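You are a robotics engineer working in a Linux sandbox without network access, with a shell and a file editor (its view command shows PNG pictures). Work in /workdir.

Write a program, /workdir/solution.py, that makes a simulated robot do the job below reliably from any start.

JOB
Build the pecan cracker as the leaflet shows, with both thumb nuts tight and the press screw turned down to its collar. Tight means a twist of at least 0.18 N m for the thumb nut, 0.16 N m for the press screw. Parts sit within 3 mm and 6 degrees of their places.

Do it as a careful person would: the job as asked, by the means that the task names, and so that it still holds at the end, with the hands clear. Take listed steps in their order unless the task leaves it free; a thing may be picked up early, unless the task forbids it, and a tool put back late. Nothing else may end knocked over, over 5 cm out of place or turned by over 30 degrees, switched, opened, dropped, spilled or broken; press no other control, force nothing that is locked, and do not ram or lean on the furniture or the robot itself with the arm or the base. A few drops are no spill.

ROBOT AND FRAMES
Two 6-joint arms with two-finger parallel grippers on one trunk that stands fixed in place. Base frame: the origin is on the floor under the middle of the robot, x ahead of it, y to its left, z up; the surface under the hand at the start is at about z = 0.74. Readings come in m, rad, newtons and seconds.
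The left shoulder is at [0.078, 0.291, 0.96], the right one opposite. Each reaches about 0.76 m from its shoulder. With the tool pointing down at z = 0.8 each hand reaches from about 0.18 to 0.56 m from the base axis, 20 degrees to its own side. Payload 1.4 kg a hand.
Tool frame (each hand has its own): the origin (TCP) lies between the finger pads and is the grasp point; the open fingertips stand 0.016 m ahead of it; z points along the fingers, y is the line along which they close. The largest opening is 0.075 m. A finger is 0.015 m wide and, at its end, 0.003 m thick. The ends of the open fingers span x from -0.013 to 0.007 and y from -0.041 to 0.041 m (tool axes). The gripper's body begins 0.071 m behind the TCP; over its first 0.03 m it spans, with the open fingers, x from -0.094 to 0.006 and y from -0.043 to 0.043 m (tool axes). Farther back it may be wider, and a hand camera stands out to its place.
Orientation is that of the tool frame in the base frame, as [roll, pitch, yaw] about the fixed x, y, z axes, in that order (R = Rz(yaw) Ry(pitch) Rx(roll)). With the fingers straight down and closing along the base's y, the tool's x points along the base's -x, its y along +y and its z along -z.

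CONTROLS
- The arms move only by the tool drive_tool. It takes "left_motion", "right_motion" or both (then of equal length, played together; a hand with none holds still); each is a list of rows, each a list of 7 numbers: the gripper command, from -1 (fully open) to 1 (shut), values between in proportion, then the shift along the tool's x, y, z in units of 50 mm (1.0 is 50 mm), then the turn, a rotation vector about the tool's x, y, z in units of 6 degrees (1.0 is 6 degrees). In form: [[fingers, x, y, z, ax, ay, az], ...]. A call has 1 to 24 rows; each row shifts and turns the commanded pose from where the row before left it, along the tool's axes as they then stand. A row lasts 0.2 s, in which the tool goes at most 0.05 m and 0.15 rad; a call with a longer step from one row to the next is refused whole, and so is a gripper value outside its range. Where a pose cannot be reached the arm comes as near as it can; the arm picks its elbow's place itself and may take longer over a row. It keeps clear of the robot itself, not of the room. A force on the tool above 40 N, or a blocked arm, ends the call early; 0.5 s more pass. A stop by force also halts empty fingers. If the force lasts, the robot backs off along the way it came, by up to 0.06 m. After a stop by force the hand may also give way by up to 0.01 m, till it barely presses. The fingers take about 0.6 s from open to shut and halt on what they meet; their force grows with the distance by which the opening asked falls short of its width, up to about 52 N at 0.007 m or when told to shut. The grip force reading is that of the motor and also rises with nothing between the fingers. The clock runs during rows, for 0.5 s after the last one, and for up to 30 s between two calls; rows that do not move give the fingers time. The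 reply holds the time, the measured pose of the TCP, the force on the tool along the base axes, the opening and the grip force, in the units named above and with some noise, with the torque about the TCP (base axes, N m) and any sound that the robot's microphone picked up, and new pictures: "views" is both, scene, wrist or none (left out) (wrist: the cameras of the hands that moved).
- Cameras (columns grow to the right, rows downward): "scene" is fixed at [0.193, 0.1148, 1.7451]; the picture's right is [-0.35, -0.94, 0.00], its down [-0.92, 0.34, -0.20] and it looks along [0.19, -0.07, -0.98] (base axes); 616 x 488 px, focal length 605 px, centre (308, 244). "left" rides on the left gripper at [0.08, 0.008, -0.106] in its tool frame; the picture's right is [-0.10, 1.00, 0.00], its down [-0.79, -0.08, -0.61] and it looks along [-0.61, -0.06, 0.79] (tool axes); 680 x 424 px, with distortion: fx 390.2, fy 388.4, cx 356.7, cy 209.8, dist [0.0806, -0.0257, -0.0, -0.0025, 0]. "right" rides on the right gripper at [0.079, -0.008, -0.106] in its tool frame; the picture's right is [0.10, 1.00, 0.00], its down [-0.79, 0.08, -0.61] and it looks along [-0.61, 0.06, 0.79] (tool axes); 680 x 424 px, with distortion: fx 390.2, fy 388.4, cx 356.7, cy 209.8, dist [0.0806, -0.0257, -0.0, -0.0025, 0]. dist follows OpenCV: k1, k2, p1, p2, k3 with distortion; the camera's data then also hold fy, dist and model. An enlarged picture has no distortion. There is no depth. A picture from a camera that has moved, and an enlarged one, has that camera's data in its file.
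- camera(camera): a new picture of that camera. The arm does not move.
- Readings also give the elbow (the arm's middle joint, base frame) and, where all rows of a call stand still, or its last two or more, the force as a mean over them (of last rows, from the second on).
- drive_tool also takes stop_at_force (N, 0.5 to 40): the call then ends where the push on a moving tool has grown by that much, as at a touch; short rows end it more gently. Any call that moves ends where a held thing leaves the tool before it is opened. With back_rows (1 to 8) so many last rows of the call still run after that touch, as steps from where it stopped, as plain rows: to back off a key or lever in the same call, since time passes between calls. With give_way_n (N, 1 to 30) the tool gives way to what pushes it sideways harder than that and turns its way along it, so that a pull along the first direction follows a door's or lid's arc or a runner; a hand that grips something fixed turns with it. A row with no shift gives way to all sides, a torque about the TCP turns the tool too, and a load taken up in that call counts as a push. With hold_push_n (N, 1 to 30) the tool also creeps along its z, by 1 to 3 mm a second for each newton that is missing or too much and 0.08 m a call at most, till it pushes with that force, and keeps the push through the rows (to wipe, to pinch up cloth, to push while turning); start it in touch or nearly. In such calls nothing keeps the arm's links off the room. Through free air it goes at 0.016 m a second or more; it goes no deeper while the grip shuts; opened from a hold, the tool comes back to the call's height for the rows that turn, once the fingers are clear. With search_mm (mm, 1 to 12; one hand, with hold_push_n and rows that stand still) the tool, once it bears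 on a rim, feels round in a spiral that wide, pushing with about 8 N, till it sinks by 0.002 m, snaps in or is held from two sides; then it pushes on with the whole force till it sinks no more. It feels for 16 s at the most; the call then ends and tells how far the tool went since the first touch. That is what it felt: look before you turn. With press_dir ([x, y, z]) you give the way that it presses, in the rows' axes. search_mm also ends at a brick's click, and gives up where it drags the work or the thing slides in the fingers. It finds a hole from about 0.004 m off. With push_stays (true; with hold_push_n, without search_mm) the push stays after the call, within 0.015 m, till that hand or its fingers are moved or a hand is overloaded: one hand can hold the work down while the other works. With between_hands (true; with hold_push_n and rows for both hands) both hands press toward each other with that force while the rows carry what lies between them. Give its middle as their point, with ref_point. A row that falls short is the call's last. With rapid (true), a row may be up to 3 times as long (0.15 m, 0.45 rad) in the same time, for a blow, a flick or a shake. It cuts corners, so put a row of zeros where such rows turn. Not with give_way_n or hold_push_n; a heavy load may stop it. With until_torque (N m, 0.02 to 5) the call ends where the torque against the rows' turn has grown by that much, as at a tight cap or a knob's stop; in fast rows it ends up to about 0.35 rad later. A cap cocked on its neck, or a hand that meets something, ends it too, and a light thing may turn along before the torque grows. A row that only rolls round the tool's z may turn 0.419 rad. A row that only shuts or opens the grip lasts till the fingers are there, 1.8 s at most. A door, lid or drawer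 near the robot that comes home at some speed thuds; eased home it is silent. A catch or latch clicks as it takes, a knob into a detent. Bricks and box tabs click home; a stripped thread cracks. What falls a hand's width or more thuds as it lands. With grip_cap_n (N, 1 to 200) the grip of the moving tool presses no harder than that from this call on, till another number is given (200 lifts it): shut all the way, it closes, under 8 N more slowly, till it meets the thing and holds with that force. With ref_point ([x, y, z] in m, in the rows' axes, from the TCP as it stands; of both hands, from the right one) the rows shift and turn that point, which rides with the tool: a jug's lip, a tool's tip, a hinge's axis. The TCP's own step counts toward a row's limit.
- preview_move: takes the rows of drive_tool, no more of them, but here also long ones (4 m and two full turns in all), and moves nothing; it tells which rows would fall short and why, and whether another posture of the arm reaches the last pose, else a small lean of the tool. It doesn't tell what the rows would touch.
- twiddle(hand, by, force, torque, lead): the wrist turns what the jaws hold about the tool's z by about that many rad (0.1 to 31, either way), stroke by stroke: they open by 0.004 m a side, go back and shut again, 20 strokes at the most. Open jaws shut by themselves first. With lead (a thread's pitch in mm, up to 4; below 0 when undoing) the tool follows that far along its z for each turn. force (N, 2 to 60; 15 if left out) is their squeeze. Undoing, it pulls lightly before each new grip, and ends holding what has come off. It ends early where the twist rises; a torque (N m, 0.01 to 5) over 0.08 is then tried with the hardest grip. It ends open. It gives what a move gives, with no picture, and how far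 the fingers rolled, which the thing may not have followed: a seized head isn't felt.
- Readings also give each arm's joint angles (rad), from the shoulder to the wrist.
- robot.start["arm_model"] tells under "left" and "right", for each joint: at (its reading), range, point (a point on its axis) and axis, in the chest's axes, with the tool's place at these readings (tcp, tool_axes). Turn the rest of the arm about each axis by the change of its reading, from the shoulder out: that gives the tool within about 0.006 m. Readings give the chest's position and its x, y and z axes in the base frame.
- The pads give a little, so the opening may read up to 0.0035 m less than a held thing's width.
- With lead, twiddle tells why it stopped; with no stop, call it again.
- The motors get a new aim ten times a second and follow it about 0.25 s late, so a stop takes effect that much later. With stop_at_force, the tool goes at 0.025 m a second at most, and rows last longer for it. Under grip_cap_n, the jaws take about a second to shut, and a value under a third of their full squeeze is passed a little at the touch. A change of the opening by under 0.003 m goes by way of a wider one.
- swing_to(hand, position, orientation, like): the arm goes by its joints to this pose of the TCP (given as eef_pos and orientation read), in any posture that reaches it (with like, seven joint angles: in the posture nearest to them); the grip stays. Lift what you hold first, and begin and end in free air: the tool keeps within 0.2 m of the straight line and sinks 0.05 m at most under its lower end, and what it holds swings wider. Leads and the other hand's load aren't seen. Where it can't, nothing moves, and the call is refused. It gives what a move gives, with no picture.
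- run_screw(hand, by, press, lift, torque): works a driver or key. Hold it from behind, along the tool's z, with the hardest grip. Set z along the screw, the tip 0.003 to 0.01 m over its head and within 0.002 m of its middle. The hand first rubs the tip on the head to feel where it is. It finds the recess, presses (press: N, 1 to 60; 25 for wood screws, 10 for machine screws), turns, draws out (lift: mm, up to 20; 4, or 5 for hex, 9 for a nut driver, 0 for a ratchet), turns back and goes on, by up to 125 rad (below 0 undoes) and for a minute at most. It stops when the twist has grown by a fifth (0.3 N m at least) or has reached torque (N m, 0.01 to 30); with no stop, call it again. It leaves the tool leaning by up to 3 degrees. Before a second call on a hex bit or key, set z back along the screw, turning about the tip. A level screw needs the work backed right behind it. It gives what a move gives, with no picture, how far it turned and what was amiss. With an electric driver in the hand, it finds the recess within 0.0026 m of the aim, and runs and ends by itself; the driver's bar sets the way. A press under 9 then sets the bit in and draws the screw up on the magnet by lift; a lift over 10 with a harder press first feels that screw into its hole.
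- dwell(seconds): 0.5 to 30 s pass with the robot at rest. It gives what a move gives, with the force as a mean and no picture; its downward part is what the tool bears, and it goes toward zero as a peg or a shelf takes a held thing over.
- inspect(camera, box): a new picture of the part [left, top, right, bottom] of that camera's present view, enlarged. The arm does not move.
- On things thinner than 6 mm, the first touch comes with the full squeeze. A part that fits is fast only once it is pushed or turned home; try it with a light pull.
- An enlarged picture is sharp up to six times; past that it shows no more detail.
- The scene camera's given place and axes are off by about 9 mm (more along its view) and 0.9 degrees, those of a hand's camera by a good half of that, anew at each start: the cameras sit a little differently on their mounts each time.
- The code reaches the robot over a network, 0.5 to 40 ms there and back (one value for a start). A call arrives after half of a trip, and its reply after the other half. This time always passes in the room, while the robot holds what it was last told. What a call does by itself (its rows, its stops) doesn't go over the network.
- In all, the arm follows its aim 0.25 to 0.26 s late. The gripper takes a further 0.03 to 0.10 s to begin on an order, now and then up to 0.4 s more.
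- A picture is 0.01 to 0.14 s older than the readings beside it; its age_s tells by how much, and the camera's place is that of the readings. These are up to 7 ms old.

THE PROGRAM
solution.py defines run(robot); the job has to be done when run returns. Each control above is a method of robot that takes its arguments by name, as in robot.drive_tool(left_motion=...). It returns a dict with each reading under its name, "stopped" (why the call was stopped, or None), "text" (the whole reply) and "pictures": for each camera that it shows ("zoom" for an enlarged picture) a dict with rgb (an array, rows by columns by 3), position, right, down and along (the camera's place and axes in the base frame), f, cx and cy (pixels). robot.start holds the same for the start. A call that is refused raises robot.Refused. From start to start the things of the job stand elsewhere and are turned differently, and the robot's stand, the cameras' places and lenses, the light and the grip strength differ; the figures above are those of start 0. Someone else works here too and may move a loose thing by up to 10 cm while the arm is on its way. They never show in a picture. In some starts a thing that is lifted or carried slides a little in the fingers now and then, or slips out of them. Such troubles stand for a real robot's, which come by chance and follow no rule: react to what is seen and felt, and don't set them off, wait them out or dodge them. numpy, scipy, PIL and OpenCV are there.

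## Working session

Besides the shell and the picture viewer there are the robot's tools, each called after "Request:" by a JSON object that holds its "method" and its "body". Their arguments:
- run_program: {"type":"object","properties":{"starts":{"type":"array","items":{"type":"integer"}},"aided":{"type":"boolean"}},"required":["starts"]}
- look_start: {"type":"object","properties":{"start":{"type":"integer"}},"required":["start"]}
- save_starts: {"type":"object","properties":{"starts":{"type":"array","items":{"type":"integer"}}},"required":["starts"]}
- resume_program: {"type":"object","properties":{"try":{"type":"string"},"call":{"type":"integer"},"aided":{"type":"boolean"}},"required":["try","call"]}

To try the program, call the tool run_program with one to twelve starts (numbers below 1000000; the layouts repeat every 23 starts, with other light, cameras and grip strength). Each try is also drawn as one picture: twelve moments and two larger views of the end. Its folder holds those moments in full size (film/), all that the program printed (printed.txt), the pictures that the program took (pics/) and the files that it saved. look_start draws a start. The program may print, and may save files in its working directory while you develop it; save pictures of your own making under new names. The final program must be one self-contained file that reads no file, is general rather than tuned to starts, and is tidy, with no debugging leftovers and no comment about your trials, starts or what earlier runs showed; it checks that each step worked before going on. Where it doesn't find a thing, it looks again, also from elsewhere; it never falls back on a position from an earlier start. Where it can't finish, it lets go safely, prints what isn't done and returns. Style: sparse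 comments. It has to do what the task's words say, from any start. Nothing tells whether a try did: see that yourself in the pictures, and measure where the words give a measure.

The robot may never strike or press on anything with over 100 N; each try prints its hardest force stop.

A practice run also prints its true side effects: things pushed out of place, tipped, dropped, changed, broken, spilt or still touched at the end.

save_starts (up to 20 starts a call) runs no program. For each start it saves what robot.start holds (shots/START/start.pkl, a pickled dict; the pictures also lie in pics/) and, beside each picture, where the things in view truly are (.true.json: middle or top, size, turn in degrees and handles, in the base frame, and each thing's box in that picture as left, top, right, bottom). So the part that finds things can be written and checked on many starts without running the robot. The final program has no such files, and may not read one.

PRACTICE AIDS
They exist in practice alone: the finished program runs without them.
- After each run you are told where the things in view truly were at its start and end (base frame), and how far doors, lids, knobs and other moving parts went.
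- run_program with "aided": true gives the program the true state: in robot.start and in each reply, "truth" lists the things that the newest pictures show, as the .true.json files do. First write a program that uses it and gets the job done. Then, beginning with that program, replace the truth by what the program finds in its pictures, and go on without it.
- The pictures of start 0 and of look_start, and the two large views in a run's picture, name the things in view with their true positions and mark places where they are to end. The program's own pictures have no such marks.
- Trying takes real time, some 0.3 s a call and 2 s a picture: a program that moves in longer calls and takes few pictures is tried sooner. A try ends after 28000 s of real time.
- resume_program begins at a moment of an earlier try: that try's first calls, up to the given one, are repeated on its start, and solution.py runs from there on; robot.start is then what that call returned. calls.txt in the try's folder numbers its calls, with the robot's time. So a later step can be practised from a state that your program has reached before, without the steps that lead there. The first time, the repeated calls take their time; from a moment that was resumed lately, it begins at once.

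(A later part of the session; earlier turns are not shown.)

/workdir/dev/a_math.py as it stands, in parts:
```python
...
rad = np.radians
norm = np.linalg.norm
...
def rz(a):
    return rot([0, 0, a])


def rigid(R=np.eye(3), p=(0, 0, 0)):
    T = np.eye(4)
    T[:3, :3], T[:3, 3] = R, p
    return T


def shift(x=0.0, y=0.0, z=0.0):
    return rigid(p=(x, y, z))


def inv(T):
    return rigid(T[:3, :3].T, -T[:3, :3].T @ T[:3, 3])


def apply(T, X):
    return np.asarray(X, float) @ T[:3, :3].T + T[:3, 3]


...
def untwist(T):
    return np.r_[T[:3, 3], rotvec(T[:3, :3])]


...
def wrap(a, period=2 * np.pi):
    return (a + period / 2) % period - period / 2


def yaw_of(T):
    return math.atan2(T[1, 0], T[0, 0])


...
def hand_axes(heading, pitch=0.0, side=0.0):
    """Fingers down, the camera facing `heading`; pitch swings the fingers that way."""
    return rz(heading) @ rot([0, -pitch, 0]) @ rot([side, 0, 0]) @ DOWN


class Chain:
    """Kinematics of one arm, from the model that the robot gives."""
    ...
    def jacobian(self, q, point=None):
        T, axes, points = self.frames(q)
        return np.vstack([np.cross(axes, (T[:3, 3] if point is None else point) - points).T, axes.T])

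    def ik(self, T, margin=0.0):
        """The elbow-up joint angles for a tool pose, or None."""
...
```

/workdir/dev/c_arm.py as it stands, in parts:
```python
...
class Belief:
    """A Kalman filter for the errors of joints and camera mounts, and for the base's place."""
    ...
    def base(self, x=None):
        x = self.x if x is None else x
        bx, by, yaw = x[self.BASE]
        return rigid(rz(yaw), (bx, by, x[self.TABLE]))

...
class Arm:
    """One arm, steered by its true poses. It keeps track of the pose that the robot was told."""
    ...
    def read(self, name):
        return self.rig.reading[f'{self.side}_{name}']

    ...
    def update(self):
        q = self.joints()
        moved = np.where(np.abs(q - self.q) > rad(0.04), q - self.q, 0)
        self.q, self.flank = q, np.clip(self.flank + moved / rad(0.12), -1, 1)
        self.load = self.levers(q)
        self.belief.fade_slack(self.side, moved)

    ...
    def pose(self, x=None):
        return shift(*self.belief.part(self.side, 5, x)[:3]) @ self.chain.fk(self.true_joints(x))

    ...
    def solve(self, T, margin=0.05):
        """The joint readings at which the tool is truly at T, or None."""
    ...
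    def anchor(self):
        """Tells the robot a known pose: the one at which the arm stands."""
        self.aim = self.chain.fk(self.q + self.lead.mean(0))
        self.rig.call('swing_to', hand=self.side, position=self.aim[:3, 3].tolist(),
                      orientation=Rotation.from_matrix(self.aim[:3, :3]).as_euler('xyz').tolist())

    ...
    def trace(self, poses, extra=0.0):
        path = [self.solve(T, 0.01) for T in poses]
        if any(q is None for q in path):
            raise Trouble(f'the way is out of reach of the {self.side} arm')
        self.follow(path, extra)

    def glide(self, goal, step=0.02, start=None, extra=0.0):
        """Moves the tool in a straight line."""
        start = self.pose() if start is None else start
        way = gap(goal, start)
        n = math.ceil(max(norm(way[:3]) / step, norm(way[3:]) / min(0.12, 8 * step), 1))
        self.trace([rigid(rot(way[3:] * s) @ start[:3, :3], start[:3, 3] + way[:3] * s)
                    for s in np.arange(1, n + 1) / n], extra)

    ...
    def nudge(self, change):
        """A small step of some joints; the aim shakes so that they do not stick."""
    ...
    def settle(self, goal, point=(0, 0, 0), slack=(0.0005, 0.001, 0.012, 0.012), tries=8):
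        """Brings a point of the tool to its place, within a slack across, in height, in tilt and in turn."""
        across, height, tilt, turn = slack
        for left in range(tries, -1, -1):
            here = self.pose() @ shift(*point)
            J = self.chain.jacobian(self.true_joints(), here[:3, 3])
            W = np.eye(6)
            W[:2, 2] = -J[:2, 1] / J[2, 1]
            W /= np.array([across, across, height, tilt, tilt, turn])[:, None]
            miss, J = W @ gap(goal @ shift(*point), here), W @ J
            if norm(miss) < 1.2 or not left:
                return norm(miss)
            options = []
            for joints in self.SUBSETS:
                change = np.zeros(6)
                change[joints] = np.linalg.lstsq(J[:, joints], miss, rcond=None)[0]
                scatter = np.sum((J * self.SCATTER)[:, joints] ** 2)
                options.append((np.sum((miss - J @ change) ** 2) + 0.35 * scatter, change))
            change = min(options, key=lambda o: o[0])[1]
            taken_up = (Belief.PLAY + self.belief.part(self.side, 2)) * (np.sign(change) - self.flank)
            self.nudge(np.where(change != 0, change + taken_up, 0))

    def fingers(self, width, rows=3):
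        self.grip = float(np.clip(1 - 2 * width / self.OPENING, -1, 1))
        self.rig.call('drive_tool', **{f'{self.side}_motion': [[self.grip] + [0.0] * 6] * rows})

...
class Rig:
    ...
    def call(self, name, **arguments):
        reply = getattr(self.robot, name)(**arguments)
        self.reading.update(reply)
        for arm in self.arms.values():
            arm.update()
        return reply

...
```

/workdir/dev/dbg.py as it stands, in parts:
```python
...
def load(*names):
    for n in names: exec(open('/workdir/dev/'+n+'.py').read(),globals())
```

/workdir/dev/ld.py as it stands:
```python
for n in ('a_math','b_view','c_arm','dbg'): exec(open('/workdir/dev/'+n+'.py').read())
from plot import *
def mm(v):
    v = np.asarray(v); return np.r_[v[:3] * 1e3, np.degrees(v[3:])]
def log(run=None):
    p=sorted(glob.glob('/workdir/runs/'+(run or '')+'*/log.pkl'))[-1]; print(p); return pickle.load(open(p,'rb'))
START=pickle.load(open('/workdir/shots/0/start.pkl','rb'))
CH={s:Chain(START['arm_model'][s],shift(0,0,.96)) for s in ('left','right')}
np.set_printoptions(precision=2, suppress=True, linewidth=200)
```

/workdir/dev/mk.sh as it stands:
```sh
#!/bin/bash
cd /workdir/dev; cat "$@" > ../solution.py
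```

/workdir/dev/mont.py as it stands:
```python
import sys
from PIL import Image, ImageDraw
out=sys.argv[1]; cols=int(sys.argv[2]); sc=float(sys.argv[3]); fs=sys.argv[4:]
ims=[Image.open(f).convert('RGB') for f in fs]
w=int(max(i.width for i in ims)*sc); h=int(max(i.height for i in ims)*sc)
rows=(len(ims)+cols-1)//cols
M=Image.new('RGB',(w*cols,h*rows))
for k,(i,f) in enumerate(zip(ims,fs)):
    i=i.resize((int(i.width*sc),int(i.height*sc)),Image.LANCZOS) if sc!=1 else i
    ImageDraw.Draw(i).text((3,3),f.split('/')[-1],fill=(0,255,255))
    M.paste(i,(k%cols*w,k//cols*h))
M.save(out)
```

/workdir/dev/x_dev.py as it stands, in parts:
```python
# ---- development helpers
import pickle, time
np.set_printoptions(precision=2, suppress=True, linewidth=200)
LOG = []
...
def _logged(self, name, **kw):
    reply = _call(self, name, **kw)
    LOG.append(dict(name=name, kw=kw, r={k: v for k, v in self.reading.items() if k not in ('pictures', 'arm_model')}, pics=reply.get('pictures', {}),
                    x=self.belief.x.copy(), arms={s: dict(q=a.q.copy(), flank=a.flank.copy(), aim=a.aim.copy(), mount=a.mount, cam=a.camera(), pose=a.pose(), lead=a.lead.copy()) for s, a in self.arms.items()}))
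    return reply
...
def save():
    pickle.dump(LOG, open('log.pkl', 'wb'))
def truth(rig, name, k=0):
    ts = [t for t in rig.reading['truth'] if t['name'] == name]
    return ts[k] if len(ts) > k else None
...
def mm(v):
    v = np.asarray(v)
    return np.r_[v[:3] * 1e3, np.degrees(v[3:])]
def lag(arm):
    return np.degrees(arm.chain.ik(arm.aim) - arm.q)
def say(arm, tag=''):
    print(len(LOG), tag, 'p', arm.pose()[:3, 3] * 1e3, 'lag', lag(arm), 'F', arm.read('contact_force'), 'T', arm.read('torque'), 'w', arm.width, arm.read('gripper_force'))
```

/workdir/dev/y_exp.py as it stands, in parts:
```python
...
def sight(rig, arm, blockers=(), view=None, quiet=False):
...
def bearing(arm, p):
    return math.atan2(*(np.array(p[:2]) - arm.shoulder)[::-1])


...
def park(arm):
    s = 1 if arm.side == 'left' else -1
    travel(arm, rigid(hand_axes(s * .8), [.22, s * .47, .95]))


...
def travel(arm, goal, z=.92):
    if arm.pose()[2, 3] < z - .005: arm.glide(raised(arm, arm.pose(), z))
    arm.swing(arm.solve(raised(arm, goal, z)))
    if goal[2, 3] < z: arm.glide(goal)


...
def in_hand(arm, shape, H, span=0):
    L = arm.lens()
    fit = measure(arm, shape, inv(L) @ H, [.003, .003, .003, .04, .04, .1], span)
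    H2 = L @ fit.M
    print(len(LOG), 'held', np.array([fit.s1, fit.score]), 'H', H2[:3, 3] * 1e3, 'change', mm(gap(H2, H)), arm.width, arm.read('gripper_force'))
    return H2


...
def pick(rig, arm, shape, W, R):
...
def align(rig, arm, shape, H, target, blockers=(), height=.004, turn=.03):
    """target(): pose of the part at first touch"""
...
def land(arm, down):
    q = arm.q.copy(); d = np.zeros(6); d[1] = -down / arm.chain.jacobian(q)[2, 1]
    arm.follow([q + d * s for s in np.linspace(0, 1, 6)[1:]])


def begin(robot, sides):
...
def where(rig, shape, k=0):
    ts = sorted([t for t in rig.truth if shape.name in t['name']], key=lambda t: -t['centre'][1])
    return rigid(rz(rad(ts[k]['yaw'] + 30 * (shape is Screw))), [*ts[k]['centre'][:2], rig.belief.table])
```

```bash
cd /workdir/runs/013_start3; ls pics | tr '\n' ' ' | sed 's/[0-9]*_[a-z]*.json //g'; python3 ../../dev/mont.py /tmp/m.png 2 1 pics/216_zoom.png pics/217_right.png $(ls pics/*left.png | tail -2)
```

```text
000_left.png 000_right.png 000_scene.png 006_scene.png 008_right.png 011_right.png 013_right.png 016_right.png 018_right.png 021_right.png 023_right.png 026_right.png 030_left.png 032_left.png 035_left.png 037_left.png 040_left.png 042_left.png 045_left.png 047_left.png 052_left.png 053_zoom.png 055_left.png 056_zoom.png 060_left.png 061_zoom.png 063_left.png 064_zoom.png 070_left.png 071_zoom.png 072_left.png 074_left.png 085_left.png 096_left.png 107_left.png 118_left.png 132_left.png 140_right.png 141_zoom.png 144_right.png 145_zoom.png 148_right.png 149_zoom.png 151_right.png 152_zoom.png 157_right.png 158_zoom.png 159_right.png 161_right.png 171_right.png 181_right.png 191_right.png 201_right.png 215_right.png 216_zoom.png 217_right.png 
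```

View /tmp/m.png

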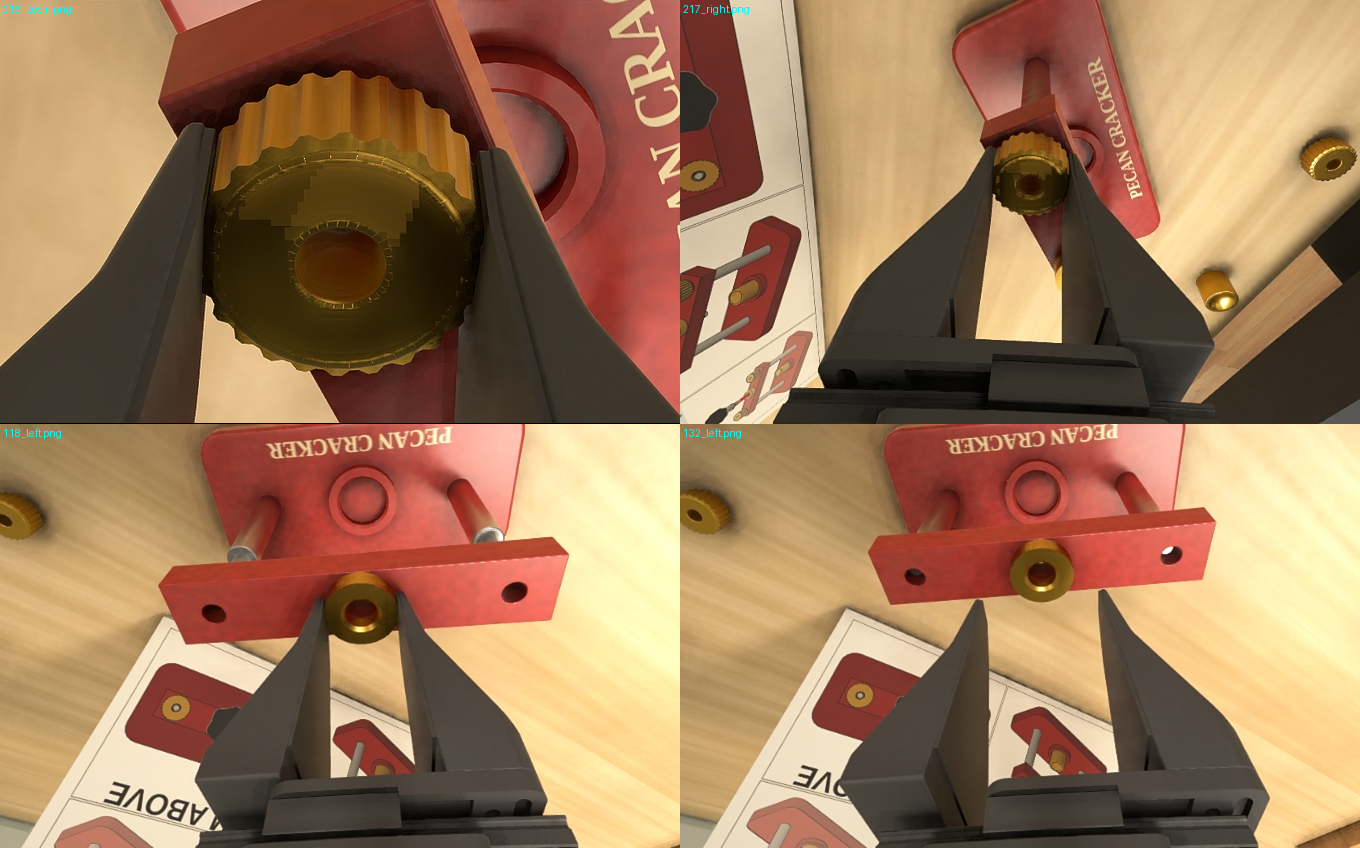

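```bash
cd /workdir/runs/013_start3; python3 - <<'E'
import cv2, numpy as np, glob
ims=[]
for f in ['013_right','018_right','032_left','045_left']:
    im=cv2.imread(f'pics/{f}.png'); ims.append(im)
cv2.imwrite('/tmp/m.png',np.vstack([np.hstack(ims[:2]),np.hstack(ims[2:])]))
E
ls ../*/pics/*zoom.png | awk -F/ '{print $2}' | uniq -c
```

```text
      5 002_start0
      2 003_start0
     10 004_start0
      6 009_start3
     25 010_start9
     12 011_start3
      6 012_start3
     11 013_start3
```

View /tmp/m.png

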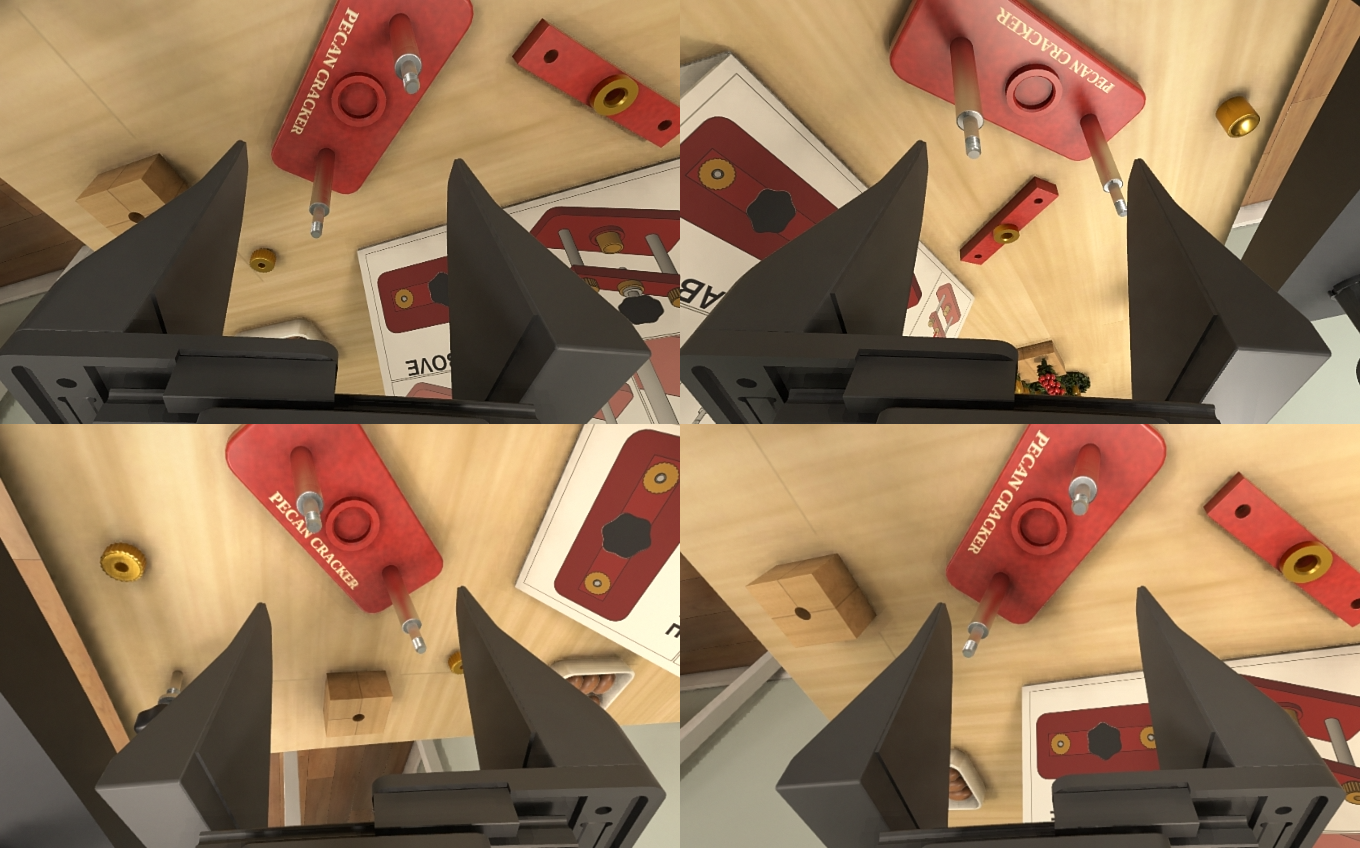

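```bash
cd /workdir/dev; head -5 ../runs/013_start3/calls.txt; sed -n 104,110p ../runs/013_start3/calls.txt | cut -c1-150; python3 - <<'E'
s=open('x_dev.py').read()
s=s.replace("x=self.belief.x.copy(), arms","x=self.belief.x.copy(), P=self.belief.P.astype('f8').copy(), notes=copy.deepcopy(getattr(self, 'notes', {})), arms")
s=s.replace("import pickle, time","import pickle, time, copy, glob")
s+='''
def keep(rig, tag, **more):
    b = rig.belief
    pickle.dump(dict(x=b.x, P=b.P, more=more, truth=getattr(rig, 'truth', None), arms={s: {k: v for k, v in a.__dict__.items() if k not in ('rig', 'belief', 'chain')} for s, a in rig.arms.items()}), open(f'state_{tag}.pkl', 'wb'))
    print('kept', tag, 'at call', len(LOG) + OFFSET[0])
OFFSET = [0]
def restore(robot, run, tag, call):
    st = pickle.load(open(glob.glob(f'/workdir/runs/{run}*/state_{tag}.pkl')[0], 'rb'))
    first = pickle.load(open('/workdir/shots/0/start.pkl', 'rb'))
    rig = Rig.__new__(Rig); rig.robot, rig.belief = robot, Belief(); OFFSET[0] = call
    rig.reading = {**first, **robot.start}; rig.belief.x, rig.belief.P = st['x'], st['P']; rig.arms = {}; rig.truth = st['truth']
    for s in ('left', 'right'):
        a = Arm.__new__(Arm); a.__dict__.update(st['arms'][s]); a.rig, a.belief = rig, rig.belief
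        a.chain = Chain(first['arm_model'][s], rigid(np.array(first['chest axes']).T, first['chest position'])); rig.arms[s] = a
    print('has model', 'arm_model' in robot.start)
    return rig, st['more']
'''
s=s.replace("if k not in ('rig', 'belief', 'chain')}","if k not in ('rig', 'belief', 'chain')} | dict(chain=a.chain.__dict__)")
s=s.replace("a.chain = Chain(first['arm_model'][s], rigid(np.array(first['chest axes']).T, first['chest position']));","a.chain = Chain.__new__(Chain); a.chain.__dict__.update(st['arms'][s]['chain']);")
s=s.replace("    print('has model', 'arm_model' in robot.start)\n","")
open('x_dev.py','w').write(s)
s=open('c_arm.py').read()
s=s.replace("""            change = min(options, key=lambda o: o[0])[1]
""","""            cost, change = min(options, key=lambda o: o[0])
            if cost > 0.7 * miss @ miss:
                return norm(miss)
""")
open('c_arm.py','w').write(s)
E
cat > e9.py <<'E'

def rel(rig, arm, H):
    return mm(untwist(inv(rig.belief.base()) @ arm.pose() @ H))[:5]


def run(robot):
    try:
        rig = begin(robot, ['right', 'left']); L, R = rig.arms['left'], rig.arms['right']; b = rig.belief
        arm = L; yaw = b.x[b.BASE][2]; az = bearing(arm, b.base()[:3, 3])
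        head = az + wrap(yaw + np.pi / 2 - az, np.pi)
        def turned(T):
            return T @ rigid(rz(yaw_of(rigid(hand_axes(head)) @ H) - yaw))
        W = where(rig, Bridge); az = bearing(arm, W[:3, 3]); h0 = az + wrap(yaw_of(W) + np.pi / 2 - az, np.pi)
        H = pick(rig, arm, Bridge, W, hand_axes(h0))
        flip = round(wrap(yaw_of(rigid(hand_axes(head)) @ H) - yaw) / np.pi) * np.pi
        target = lambda: b.base() @ rigid(rz(flip), [0, 0, .1165])
        fixed = []
        travel(arm, shift(z=.02) @ target() @ inv(H)); H = in_hand(arm, Bridge, H); sight(rig, arm, fixed + [(Bridge, arm.pose() @ H)])
        arm.glide(shift(z=.006) @ target() @ inv(H), .004)
        align(rig, arm, Bridge, H, target, fixed, turn=.006)
        land(arm, .008); print('landed', rel(rig, arm, H)); say(arm)
        keep(rig, 'bridge', H=H, flip=flip)
        for k in range(9):
            z = (inv(b.base()) @ arm.pose() @ H)[2, 3]
            q = arm.solve(shift(z=z - .005 - .1165) @ target() @ inv(H)); d = q - arm.q
            arm.nudge(np.where(np.abs(d) > rad(.2), d, 0)); print('down', rel(rig, arm, H), lag(arm), arm.read('contact_force'))
            if (inv(b.base()) @ arm.pose() @ H)[2, 3] < .092: break
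        arm.fingers(.045, 4); arm.glide(shift(z=.03) @ arm.pose(), .01); fixed.append((Bridge, b.base() @ shift(z=.0905))); sight(rig, arm, fixed); print(truth(rig, 'cracker bridge'))
        park(arm)

        arm = R; W = where(rig, Nut, 1); H = pick(rig, arm, Nut, W, hand_axes(bearing(arm, W[:3, 3]) + 1.1))
        sx = min((-1, 1), key=lambda s: norm(apply(b.base(), [s * .06, 0, 0])[:2] - arm.shoulder))
        head = bearing(arm, apply(b.base(), [sx * .06, 0, 0])) + 1.2
        target = lambda: turned(b.base() @ shift(sx * .06, 0, .117))
        travel(arm, shift(z=.025) @ target() @ inv(H)); H = in_hand(arm, Nut, H); sight(rig, arm, fixed + [(Nut, arm.pose() @ H)])
        arm.glide(shift(z=.006) @ target() @ inv(H), .004)
        align(rig, arm, Nut, H, target, fixed)
        keep(rig, 'hover', H=H, sx=sx)
        for k in range(2):
            land(arm, .009); print('landed', rel(rig, arm, H)); say(arm)
        keep(rig, 'nut', H=H, sx=sx)
    finally:
        save()
E
./mk.sh a_math.py b_view.py c_arm.py x_dev.py y_exp.py e9.py
```

```text
1 0.8 s swing_to
2 5.0 s drive_tool
3 5.7 s swing_to
4 10.5 s drive_tool
5 10.5 s camera
104 170.9 s drive_tool
105 172.8 s drive_tool
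106 174.8 s drive_tool
107 176.3 s drive_tool
108 178.1 s drive_tool
109 178.1 s camera
110 179.5 s drive_tool
```

Request:
{"method": "run_program", "body": {"starts": [3], "aided": true}}

```text
start 3: the program ran to its end; ended at 178 s after 114 calls; force stops 0; side effects: cracker nut is still touched; picture: runs/014_start3/film.png
truly, at the start (base frame, m): cracker base middle [0.376, -0.011, 0.798], turned -49.0 degrees; anvil cup middle [0.201, 0.083, 0.753], turned 128.0 degrees; cracker bridge middle [0.443, 0.168, 0.752], turned -139.0 degrees; thumb nut middle [0.526, -0.187, 0.748], turned -115.0 degrees; thumb nut middle [0.205, -0.056, 0.748], turned 88.0 degrees; press screw middle [0.217, -0.194, 0.777], turned 120.0 degrees; oak block middle [0.405, -0.24, 0.76], turned -90.0 degrees; cracker leaflet middle [0.639, 0.132, 0.873], turned -87.0 degrees
truly, at the end (base frame, m): cracker base middle [0.376, -0.011, 0.798], turned -49.0 degrees; anvil cup middle [0.201, 0.083, 0.753], turned 128.0 degrees; cracker bridge middle [0.377, -0.011, 0.843], turned -49.0 degrees; thumb nut middle [0.415, -0.057, 0.863], turned -91.0 degrees; thumb nut middle [0.205, -0.056, 0.748], turned 88.0 degrees; press screw middle [0.217, -0.194, 0.777], turned 120.0 degrees; oak block middle [0.405, -0.24, 0.76], turned -90.0 degrees; cracker leaflet middle [0.639, 0.132, 0.873], turned -87.0 degrees; whole pecan middle [0.668, -0.229, 0.755], turned -4.0 degrees; whole pecan middle [0.689, -0.231, 0.754], turned 2.0 degrees; whole pecan middle [0.674, -0.28, 0.754], turned 177.0 degrees; whole pecan middle [0.712, -0.231, 0.754], turned 3.0 degrees; square dish middle [0.705, -0.255, 0.754], turned -90.0 degrees; whole pecan middle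 [0.698, -0.281, 0.754], turned 177.0 degrees; whole pecan middle [0.735, -0.229, 0.754], turned -3.0 degrees; whole pecan middle [0.721, -0.279, 0.754], turned -177.0 degrees
[-3.4, 3.1, -1.4] T [0.02, 0.01, 0.01] w 0.0282 53.3
kept bridge at call 71
down [ -0.56   1.43 106.87  -0.05   0.08] [ 0.02 -2.19  0.65 -1.09  0.4  -0.03] [5.0, -2.9, -2.1]
down [ -0.62   1.11 106.56  -0.08   0.07] [-0.05 -0.92  1.31 -1.96 -0.26 -0.07] [6.3, -5.1, 3.0]
down [ -0.63   1.17 106.1   -0.08   0.1 ] [-0.09  0.44  1.73 -2.09 -0.31 -0.1 ] [0.6, -1.0, 4.0]
down [ -0.55   0.8  106.46  -0.14   0.06] [ 0.06 -0.78  2.02 -2.19 -0.19  0.01] [3.2, -2.8, 2.4]
down [ -0.57   1.07 106.46  -0.14   0.06] [ 0.01 -0.82  1.96 -2.12 -0.31 -0.03] [2.7, -2.3, 2.8]
down [ -0.63   1.23 106.45  -0.15   0.05] [ 0.01 -0.79  1.91 -2.08 -0.29 -0.12] [2.3, -1.8, 1.6]
down [ -0.73   0.87 106.15  -0.18   0.09] [ 0.26  0.7   1.9  -2.09 -0.28 -0.01] [0.4, -0.3, 5.9]
down [ -0.58   0.86 106.38  -0.15   0.04] [ 0.04 -0.62  1.94 -2.12 -0.33 -0.09] [5.2, -4.1, 5.5]
down [ -0.53   0.84 106.    -0.17   0.07] [-0.02  0.92  1.9  -2.05 -0.29 -0.13] [0.5, -0.5, 5.9]
83 sight left 0.89 139 [0.19 1.19 0.04 0.03 0.1  0.08] True 5.6
{'name': 'cracker bridge', 'centre': [0.377, -0.011, 0.843], 'size': [0.154, 0.03, 0.024], 'yaw': -49.0, 'tilt': 0, 'foot_top_z': [0.831, 0.855]}
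90 thumb nut [0.8  0.76] [ 524.17 -187.98  738.88] -113.7 [-0.13  0.1 ]
93 thumb nut [0.74 0.7 ] [ 523.91 -188.06  738.56] -113.9 [-0.01 -0.04]
settled 2 0.67 [-0.1  -0.07 -0.3   0.18  0.14 -0.06]
96 shut p [ 523.78 -187.46  758.44] lag [ 0.11  0.84 -0.05 -0.05 -0.38 -0.44] F [-4.1, -1.9, 2.0] T [0.01, -0.06, -0.08] w 0.0264 52.9
98 held [0.78 0.74] H [ 0.1  -0.13 19.91] change [-0.55  0.2   0.03  0.59 -0.34  0.23] 0.0264 52.9
101 held [0.71 0.94] H [-0.6   0.13 21.01] change [-0.7   0.26  1.1  -0.62 -0.07 -0.17] 0.0264 53.2
106 held [0.78 0.9 ] H [ 0.03  0.12 20.33] change [  0.63  -0.02  -0.69  -0.06   0.77 -14.91] 0.0264 53.3
107 sight right 0.92 109 [-0.58 -0.74 -0.03 -0.24 -0.04  0.08] True 1.7
109 sight right 0.99 80 [-0.33  0.61 -0.23 -0.05 -0.07 -0.03] True 1.6
  align 2 0.94 [-0.01  0.11  0.18 -0.09 -0.17 -1.35]
112 sight right 1.0 88 [ 0.22 -0.09  0.12 -0.07 -0.05 -0.02] True 0.2
  align 0 1.04 [-0.04  0.23  0.16 -0.08 -0.17 -1.33]
kept hover at call 112
landed [ 59.79  -0.02 113.7   -0.19  -0.21]
113  p [415.24 -56.53 874.59] lag [ 0.03  1.56 -0.14  0.23  0.13  0.09] F [0.5, 0.9, 4.1] T [0.07, 0.05, 0.02] w 0.0264 53.3
landed [ 59.79  -0.   113.21  -0.23  -0.21]
114  p [415.26 -56.51 874.1 ] lag [ 0.02  2.5  -0.09  0.08  0.07  0.03] F [-4.1, -4.2, 4.9] T [0.07, 0.0, -0.02] w 0.0264 52.6
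kept nut at call 114
```

```bash
cd /workdir; sed -n '11,40p' runs/014_start3/printed.txt | cut -c1-200
```

```text
60 held [0.94 0.92] H [ 0.2  -0.06 32.93] change [-0.06  0.07  0.07 -0.03  0.1   0.02] 0.0282 53.1
61 sight left 0.96 275 [-0.63 -1.81 -0.15 -0.3   0.2  -0.11] True 6.4
63 sight left 0.98 218 [-0.04 -0.23 -0.48 -0.11  0.13  0.05] True 2.9
  align 4 2.1 [0.33 0.06 0.65 0.25 0.69 0.36]
68 sight left 0.99 207 [-0.24 -0.5   0.08 -0.08  0.14 -0.07] True 2.4
  align 1 1.92 [ 0.18 -0.29  0.86  0.09  0.78  0.11]
70 sight left 1.0 205 [ 0.04 -0.03 -0.05 -0.04  0.1   0.05] True 0.6
  align 0 1.9 [ 0.12 -0.26  0.9   0.1   0.77  0.09]
landed [ -0.74   0.01 110.87  -0.59   1.33]
71  p [376.12 -10.76 884.44] lag [-0.08  0.48 -0.07 -0.12 -0.43 -0.07] F [-3.4, 3.1, -1.4] T [0.02, 0.01, 0.01] w 0.0282 53.3
kept bridge at call 71
down [ -0.56   1.43 106.87  -0.05   0.08] [ 0.02 -2.19  0.65 -1.09  0.4  -0.03] [5.0, -2.9, -2.1]
down [ -0.62   1.11 106.56  -0.08   0.07] [-0.05 -0.92  1.31 -1.96 -0.26 -0.07] [6.3, -5.1, 3.0]
down [ -0.63   1.17 106.1   -0.08   0.1 ] [-0.09  0.44  1.73 -2.09 -0.31 -0.1 ] [0.6, -1.0, 4.0]
down [ -0.55   0.8  106.46  -0.14   0.06] [ 0.06 -0.78  2.02 -2.19 -0.19  0.01] [3.2, -2.8, 2.4]
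down [ -0.57   1.07 106.46  -0.14   0.06] [ 0.01 -0.82  1.96 -2.12 -0.31 -0.03] [2.7, -2.3, 2.8]
down [ -0.63   1.23 106.45  -0.15   0.05] [ 0.01 -0.79  1.91 -2.08 -0.29 -0.12] [2.3, -1.8, 1.6]
down [ -0.73   0.87 106.15  -0.18   0.09] [ 0.26  0.7   1.9  -2.09 -0.28 -0.01] [0.4, -0.3, 5.9]
down [ -0.58   0.86 106.38  -0.15   0.04] [ 0.04 -0.62  1.94 -2.12 -0.33 -0.09] [5.2, -4.1, 5.5]
down [ -0.53   0.84 106.    -0.17   0.07] [-0.02  0.92  1.9  -2.05 -0.29 -0.13] [0.5, -0.5, 5.9]
83 sight left 0.89 139 [0.19 1.19 0.04 0.03 0.1  0.08] True 5.6
{'name': 'cracker bridge', 'centre': [0.377, -0.011, 0.843], 'size': [0.154, 0.03, 0.024], 'yaw': -49.0, 'tilt': 0, 'foot_top_z': [0.831, 0.855]}
90 thumb nut [0.8  0.76] [ 524.17 -187.98  738.88] -113.7 [-0.13  0.1 ]
93 thumb nut [0.74 0.7 ] [ 523.91 -188.06  738.56] -113.9 [-0.01 -0.04]
settled 2 0.67 [-0.1  -0.07 -0.3   0.18  0.14 -0.06]
96 shut p [ 523.78 -187.46  758.44] lag [ 0.11  0.84 -0.05 -0.05 -0.38 -0.44] F [-4.1, -1.9, 2.0] T [0.01, -0.06, -0.08] w 0.0264 52.9
98 held [0.78 0.74] H [ 0.1  -0.13 19.91] change [-0.55  0.2   0.03  0.59 -0.34  0.23] 0.0264 52.9
101 held [0.71 0.94] H [-0.6   0.13 21.01] change [-0.7   0.26  1.1  -0.62 -0.07 -0.17] 0.0264 53.2
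106 held [0.78 0.9 ] H [ 0.03  0.12 20.33] change [  0.63  -0.02  -0.69  -0.06   0.77 -14.91] 0.0264 53.3
107 sight right 0.92 109 [-0.58 -0.74 -0.03 -0.24 -0.04  0.08] True 1.7
```

```bash
cd /workdir/dev; cat > e10.py <<'E'

def rel(rig, arm, H):
    return mm(untwist(inv(rig.belief.base()) @ arm.pose() @ H))


def run(robot):
    try:
        rig, m = restore(robot, '014', 'bridge', 71); arm = rig.arms['left']; b = rig.belief; H = m['H']
        r = rig.call('drive_tool', left_motion=[[1, 0, 0, 0, 0, 0, 0]] * 6, hold_push_n=12, search_mm=3)
        print(r['text'][:600]); print(rel(rig, arm, H), r['clock'])
        arm.anchor(); print(rel(rig, arm, H)); say(arm)
        r = rig.call('drive_tool', left_motion=[[1, 0, 0, 0, 0, 0, 0]] * 6, hold_push_n=12, search_mm=3)
        print(r['text'][:600]); print(rel(rig, arm, H), r['clock'])
        arm.anchor(); print(rel(rig, arm, H)); say(arm)
        in_hand(arm, Bridge, H)
    finally:
        save()
E
./mk.sh a_math.py b_view.py c_arm.py x_dev.py y_exp.py e10.py
```

```text
(no output)
```

Request:
{"method": "resume_program", "body": {"try": "014_start3", "call": 71, "aided": true}}

```text
start 3: the program ran to its end; ended at 139 s after 6 calls; force stops 0; side effects: cracker bridge is still touched; picture: runs/015_start3/film.png
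truly, at the start (base frame, m): cracker base middle [0.376, -0.011, 0.798], turned -49.0 degrees; anvil cup middle [0.201, 0.083, 0.753], turned 128.0 degrees; cracker bridge middle [0.443, 0.168, 0.752], turned -139.0 degrees; thumb nut middle [0.526, -0.187, 0.748], turned -115.0 degrees; thumb nut middle [0.205, -0.056, 0.748], turned 88.0 degrees; press screw middle [0.217, -0.194, 0.777], turned 120.0 degrees; oak block middle [0.405, -0.24, 0.76], turned -90.0 degrees; cracker leaflet middle [0.639, 0.132, 0.873], turned -87.0 degrees
truly, at the end (base frame, m): cracker base middle [0.376, -0.011, 0.798], turned -49.0 degrees; anvil cup middle [0.201, 0.083, 0.753], turned 128.0 degrees; cracker bridge middle [0.376, -0.011, 0.843], turned -49.0 degrees; thumb nut middle [0.526, -0.187, 0.748], turned -115.0 degrees; thumb nut middle [0.205, -0.056, 0.748], turned 88.0 degrees; press screw middle [0.217, -0.194, 0.777], turned 120.0 degrees; oak block middle [0.405, -0.24, 0.76], turned -90.0 degrees; cracker leaflet middle [0.639, 0.132, 0.873], turned -87.0 degrees; whole pecan middle [0.668, -0.229, 0.755], turned -4.0 degrees; whole pecan middle [0.689, -0.231, 0.754], turned 2.0 degrees; whole pecan middle [0.712, -0.231, 0.754], turned 3.0 degrees; whole pecan middle [0.674, -0.28, 0.754], turned 177.0 degrees; square dish middle [0.705, -0.255, 0.754], turned -90.0 degrees; whole pecan middle [0.698, -0.281, 0.754], turned 177.0 degrees; whole pecan middle [0.735, -0.229, 0.754], turned -3.0 degrees
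clock: 119.8
left_eef_pos: [0.3783, -0.0077, 0.8636]
left_orientation: [3.094, -0.01, -2.393]
left_contact_force: [-0.5, -0.3, -0.2]
left_mean force: [1.34, -0.87, 3.46]
left_torque: [-0.08, -0.14, -0.01]
left_gripper_width: 0.0285
left_gripper_force: 52.1
left_joint angles: [0.668, 0.803, 0.0, 1.169, 1.218, 1.567, 1.417]
left_elbow: [0.2244, 0.1707, 1.1422]
right_eef_pos: [0.2166, -0.4706, 0.9517]
right_orientation: [-3.14, 0.017, 2.354]
right_contact_force: [0.2, 1.0, 0.4]
right_mean force: [1.24, -1.39, 0.11]
right_torque: [0.0, -0.03, 0.04]
right_gripper_width: 0.0749
right_gripper_force: 
[-0.15 -1.2  90.9  -0.84  0.85  0.16] 119.8
[-0.08 -1.33 91.28 -0.93  0.81  0.17]
2  p [375.49 -11.78 864.85] lag [ 0.   -0.94 -0.06 -0.23 -0.21 -0.03] F [0.1, 0.0, -2.0] T [-0.04, -0.02, -0.01] w 0.0285 52.6
clock: 138.3
left_eef_pos: [0.3793, -0.007, 0.8629]
left_orientation: [3.142, -0.016, -2.393]
left_contact_force: [-7.3, 3.6, 5.3]
left_mean force: [2.01, -0.98, 7.38]
left_torque: [0.38, 0.21, 0.02]
left_gripper_width: 0.0285
left_gripper_force: 52.6
left_joint angles: [0.661, 0.754, 0.0, 1.255, 1.134, 1.555, 1.41]
left_elbow: [0.2175, 0.1759, 1.1516]
right_eef_pos: [0.2165, -0.4706, 0.9517]
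right_orientation: [-3.14, 0.017, 2.354]
right_contact_force: [-0.1, 0.0, 0.1]
right_mean force: [0.17, -0.03, -0.06]
right_torque: [0.02, -0.01, -0.01]
right_gripper_width: 0.0749
right_gripper_force: 0.
[ 1.28 -0.97 89.95 -1.09 -1.77  0.1 ] 138.3
[ 1.49 -1.28 90.94 -1.18 -1.88  0.15]
4  p [375.65 -11.68 864.48] lag [-0.08 -0.85 -0.08 -0.24 -0.19 -0.13] F [-0.2, -0.2, -0.6] T [0.19, 0.11, -0.06] w 0.0285 53.0
6 held [0.75 0.71] H [-0.99  0.51 33.58] change [-1.19  0.58  0.65 -1.61 -0.46 -0.13] 0.0285 53.0
```

```bash
cd /workdir/dev; python3 - <<'E'
exec(open('ld.py').read())
L=log('015')
for i in (0,2): print(L[i]['r']['text'].split('chest axes')[1][45:], L[i]['r'].keys() if i==0 else '')
E
sed -n 70,74p ../runs/014_start3/calls.txt
cat > e11.py <<'E'

def rel(rig, arm, H):
    return mm(untwist(inv(rig.belief.base()) @ arm.pose() @ H))


def stroke(arm, pivot, by, extra, step=.25):
    T = arm.pose(); n = math.ceil(abs(by) / step)
    arm.trace([shift(*pivot) @ rigid(rz(by * s)) @ shift(*-pivot) @ T for s in np.arange(1, n + 1) / n], extra)


def run(robot):
    try:
        rig, m = restore(robot, '014', 'nut', 114); arm = rig.arms['right']; b = rig.belief; H = m['H']
        print(rel(rig, arm, H), np.degrees(arm.q))
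        for k in range(6):
            t = rig.reading['clock']
            r = rig.call('twiddle', hand='right', by=12, force=15, torque=.25, lead=1.25)
            print(r['text'].split('chest axes')[1][45:], r['clock'] - t); print(rel(rig, arm, H), np.degrees(arm.q), arm.width)
            rig.call('camera', camera='right'); print([t for t in rig.reading['truth'] if 'nut' in t['name'] or 'base' in t['name']])
            if k == 3: break
    finally:
        save()
E
./mk.sh a_math.py b_view.py c_arm.py x_dev.py y_exp.py e11.py
```

```text
/workdir/runs/015_start3/log.pkl
0, 1.0]]
stopped in row 6 (left hand): it sank and bears again, or is held from two sides; the commanded pose is now the measured one dict_keys(['stopped', 'text', 'clock', 'left_eef_pos', 'left_orientation', 'left_contact_force', 'left_torque', 'left_gripper_width', 'left_gripper_force', 'left_joint angles', 'left_elbow', 'right_eef_pos', 'right_orientation', 'right_contact_force', 'right_torque', 'right_gripper_width', 'right_gripper_force', 'right_joint angles', 'right_elbow', 'chest position', 'chest axes', "left joints allow a turn about the tool's z of", 'truth', 'left_mean force', 'right_mean force', 'the left tool went since the first touch', 'stopped in row 6 (left hand)'])
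001, 0.0, 1.0]] 
70 114.3 s camera
71 116.5 s drive_tool
72 118.3 s drive_tool
73 120.0 s drive_tool
74 121.8 s drive_tool
```

Request:
{"method": "resume_program", "body": {"try": "014_start3", "call": 114, "aided": true}}

```text
start 3: the program ran to its end; ended at 430 s after 8 calls; force stops 0; side effects: none; picture: runs/016_start3/film.png
truly, at the start (base frame, m): cracker base middle [0.376, -0.011, 0.798], turned -49.0 degrees; anvil cup middle [0.201, 0.083, 0.753], turned 128.0 degrees; cracker bridge middle [0.443, 0.168, 0.752], turned -139.0 degrees; thumb nut middle [0.526, -0.187, 0.748], turned -115.0 degrees; thumb nut middle [0.205, -0.056, 0.748], turned 88.0 degrees; press screw middle [0.217, -0.194, 0.777], turned 120.0 degrees; oak block middle [0.405, -0.24, 0.76], turned -90.0 degrees; cracker leaflet middle [0.639, 0.132, 0.873], turned -87.0 degrees
truly, at the end (base frame, m): cracker base middle [0.376, -0.011, 0.798], turned -49.0 degrees; anvil cup middle [0.201, 0.083, 0.753], turned 128.0 degrees; cracker bridge middle [0.376, -0.011, 0.843], turned -50.0 degrees; thumb nut middle [0.415, -0.057, 0.862], turned 98.0 degrees; thumb nut middle [0.205, -0.056, 0.748], turned 88.0 degrees; press screw middle [0.217, -0.194, 0.777], turned 120.0 degrees; oak block middle [0.405, -0.24, 0.76], turned -90.0 degrees; cracker leaflet middle [0.639, 0.132, 0.873], turned -87.0 degrees; whole pecan middle [0.668, -0.229, 0.755], turned -4.0 degrees; whole pecan middle [0.689, -0.231, 0.754], turned 2.0 degrees; whole pecan middle [0.674, -0.28, 0.754], turned 177.0 degrees; whole pecan middle [0.712, -0.231, 0.754], turned 3.0 degrees; square dish middle [0.705, -0.255, 0.754], turned -90.0 degrees; whole pecan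 middle [0.698, -0.281, 0.754], turned 177.0 degrees; whole pecan middle [0.735, -0.229, 0.754], turned -3.0 degrees; whole pecan middle [0.721, -0.279, 0.754], turned -177.0 degrees
[ 59.79  -0.   113.21  -0.23  -0.21 -24.46] [ 39.84  42.77  69.76  66.86  89.4  -63.55]
0, 1.0]]
fingers rolled: 3.019
strokes: 5 65.6
[ 61.31  -3.21  66.09   0.8    4.3  144.26] [ 29.02  38.88  87.55  56.24  89.52 117.05] 0.0745
[{'name': 'cracker base', 'centre': [0.376, -0.011, 0.798], 'size': [0.19, 0.088, 0.117], 'yaw': -49.0, 'tilt': 0, 'foot_top_z': [0.74, 0.857]}, {'name': 'thumb nut', 'centre': [0.415, -0.057, 0.862], 'size': [0.028, 0.028, 0.017], 'yaw': 99.0, 'tilt': 0, 'foot_top_z': [0.854, 0.871]}, {'name': 'thumb nut', 'centre': [0.205, -0.056, 0.748], 'size': [0.028, 0.028, 0.017], 'yaw': 88.0, 'tilt': 0, 'foot_top_z': [0.74, 0.757]}]
0, 1.0]]
fingers rolled: 0.052
strokes: 3
stopped: the arm has no room for the strokes 57.30000000000001
[ 60.85  -6.32  47.32   0.65   6.59 144.4 ] [ 28.95  41.69  87.42  55.35  89.34 116.59] 0.039
[{'name': 'cracker base', 'centre': [0.376, -0.011, 0.798], 'size': [0.19, 0.088, 0.117], 'yaw': -49.0, 'tilt': 0, 'foot_top_z': [0.74, 0.857]}, {'name': 'thumb nut', 'centre': [0.415, -0.057, 0.862], 'size': [0.028, 0.028, 0.017], 'yaw': 99.0, 'tilt': 0, 'foot_top_z': [0.854, 0.871]}, {'name': 'thumb nut', 'centre': [0.205, -0.056, 0.748], 'size': [0.028, 0.028, 0.017], 'yaw': 88.0, 'tilt': 0, 'foot_top_z': [0.74, 0.757]}]
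0, 1.0]]
fingers rolled: 0.052
strokes: 3 63.30000000000001
[ 62.92   0.27  45.9    1.4    4.52 144.07] [ 28.69  41.71  87.87  53.3   88.9  116.89] 0.0747
[{'name': 'cracker base', 'centre': [0.376, -0.011, 0.798], 'size': [0.19, 0.088, 0.117], 'yaw': -49.0, 'tilt': 0, 'foot_top_z': [0.74, 0.857]}, {'name': 'thumb nut', 'centre': [0.415, -0.057, 0.862], 'size': [0.028, 0.028, 0.017], 'yaw': 100.0, 'tilt': 0, 'foot_top_z': [0.854, 0.871]}, {'name': 'thumb nut', 'centre': [0.205, -0.056, 0.748], 'size': [0.028, 0.028, 0.017], 'yaw': 88.0, 'tilt': 0, 'foot_top_z': [0.74, 0.757]}]
0, 1.0]]
fingers rolled: 0.052
strokes: 3 65.29999999999995
[ 59.69  -3.65  46.35   1.06   6.29 144.35] [ 29.38  42.04  87.05  55.22  89.17 116.92] 0.0748
[{'name': 'cracker base', 'centre': [0.376, -0.011, 0.798], 'size': [0.19, 0.088, 0.117], 'yaw': -49.0, 'tilt': 0, 'foot_top_z': [0.74, 0.857]}, {'name': 'thumb nut', 'centre': [0.415, -0.057, 0.862], 'size': [0.028, 0.028, 0.017], 'yaw': 98.0, 'tilt': 0, 'foot_top_z': [0.854, 0.871]}, {'name': 'thumb nut', 'centre': [0.205, -0.056, 0.748], 'size': [0.028, 0.028, 0.017], 'yaw': 88.0, 'tilt': 0, 'foot_top_z': [0.74, 0.757]}]
```

```bash
cd /workdir; cut -c1-700 runs/016_start3/printed.txt
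```

```text
[ 59.79  -0.   113.21  -0.23  -0.21 -24.46] [ 39.84  42.77  69.76  66.86  89.4  -63.55]
0, 1.0]]
fingers rolled: 3.019
strokes: 5 65.6
[ 61.31  -3.21  66.09   0.8    4.3  144.26] [ 29.02  38.88  87.55  56.24  89.52 117.05] 0.0745
[{'name': 'cracker base', 'centre': [0.376, -0.011, 0.798], 'size': [0.19, 0.088, 0.117], 'yaw': -49.0, 'tilt': 0, 'foot_top_z': [0.74, 0.857]}, {'name': 'thumb nut', 'centre': [0.415, -0.057, 0.862], 'size': [0.028, 0.028, 0.017], 'yaw': 99.0, 'tilt': 0, 'foot_top_z': [0.854, 0.871]}, {'name': 'thumb nut', 'centre': [0.205, -0.056, 0.748], 'size': [0.028, 0.028, 0.017], 'yaw': 88.0, 'tilt': 0, 'foot_top_z': [0.74, 0.757]}]
0, 1.0]]
fingers rolled: 0.052
strokes: 3
stopped: the arm has no room for the strokes 57.30000000000001
[ 60.85  -6.32  47.32   0.65   6.59 144.4 ] [ 28.95  41.69  87.42  55.35  89.34 116.59] 0.039
[{'name': 'cracker base', 'centre': [0.376, -0.011, 0.798], 'size': [0.19, 0.088, 0.117], 'yaw': -49.0, 'tilt': 0, 'foot_top_z': [0.74, 0.857]}, {'name': 'thumb nut', 'centre': [0.415, -0.057, 0.862], 'size': [0.028, 0.028, 0.017], 'yaw': 99.0, 'tilt': 0, 'foot_top_z': [0.854, 0.871]}, {'name': 'thumb nut', 'centre': [0.205, -0.056, 0.748], 'size': [0.028, 0.028, 0.017], 'yaw': 88.0, 'tilt': 0, 'foot_top_z': [0.74, 0.757]}]
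0, 1.0]]
fingers rolled: 0.052
strokes: 3 63.30000000000001
[ 62.92   0.27  45.9    1.4    4.52 144.07] [ 28.69  41.71  87.87  53.3   88.9  116.89] 0.0747
[{'name': 'cracker base', 'centre': [0.376, -0.011, 0.798], 'size': [0.19, 0.088, 0.117], 'yaw': -49.0, 'tilt': 0, 'foot_top_z': [0.74, 0.857]}, {'name': 'thumb nut', 'centre': [0.415, -0.057, 0.862], 'size': [0.028, 0.028, 0.017], 'yaw': 100.0, 'tilt': 0, 'foot_top_z': [0.854, 0.871]}, {'name': 'thumb nut', 'centre': [0.205, -0.056, 0.748], 'size': [0.028, 0.028, 0.017], 'yaw': 88.0, 'tilt': 0, 'foot_top_z': [0.74, 0.757]}]
0, 1.0]]
fingers rolled: 0.052
strokes: 3 65.29999999999995
[ 59.69  -3.65  46.35   1.06   6.29 144.35] [ 29.38  42.04  87.05  55.22  89.17 116.92] 0.0748
[{'name': 'cracker base', 'centre': [0.376, -0.011, 0.798], 'size': [0.19, 0.088, 0.117], 'yaw': -49.0, 'tilt': 0, 'foot_top_z': [0.74, 0.857]}, {'name': 'thumb nut', 'centre': [0.415, -0.057, 0.862], 'size': [0.028, 0.028, 0.017], 'yaw': 98.0, 'tilt': 0, 'foot_top_z': [0.854, 0.871]}, {'name': 'thumb nut', 'centre': [0.205, -0.056, 0.748], 'size': [0.028, 0.028, 0.017], 'yaw': 88.0, 'tilt': 0, 'foot_top_z': [0.74, 0.757]}]
```

```bash
cd /workdir/dev; cat > t23.py <<'E'
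exec(open('ld.py').read())
for s in ('left','right'):
    A=[];B=[]
    for run in ('012','013','014'):
        L=log(run)
        for i,e in enumerate(L[:-1]):
            if e['name']=='drive_tool' and s+'_motion' in e['kw'] and not e['r']['stopped']:
                q=e['arms'][s]['q']; aim=CH[s].ik(L[i+1]['arms'][s]['aim'])
                if aim is None: continue
                tau=CH[s].jacobian(q).T@np.r_[e['r'][s+'_contact_force'],e['r'][s+'_torque']]
                A.append(aim-q);B.append(tau)
    A=np.array(A);B=np.array(B)
    for j in range(6):
        X=np.c_[A[:,j],np.ones(len(A))]; c=np.linalg.lstsq(X,B[:,j],rcond=None)[0]
        print(s,j,c,'res',np.std(B[:,j]-X@c).round(3),'sd',B[:,j].std().round(3))
E
python3 t23.py | grep -v workdir
```

```text
left 0 [-37.45  -0.07] res 0.273 sd 0.322
left 1 [-20.92   0.06] res 1.097 sd 1.18
left 2 [-65.19  -0.1 ] res 0.965 sd 1.413
left 3 [14.6  -0.13] res 1.002 sd 1.022
left 4 [-1.25  0.03] res 0.132 sd 0.133
left 5 [-6.08  0.05] res 0.131 sd 0.14
right 0 [-35.04   0.03] res 0.253 sd 0.293
right 1 [ 3.14 -0.01] res 0.84 sd 0.842
right 2 [-82.49  -0.35] res 0.967 sd 1.522
right 3 [43.17  0.31] res 1.144 sd 1.236
right 4 [-1.95 -0.02] res 0.104 sd 0.106
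right 5 [-6.49  0.03] res 0.179 sd 0.194
```

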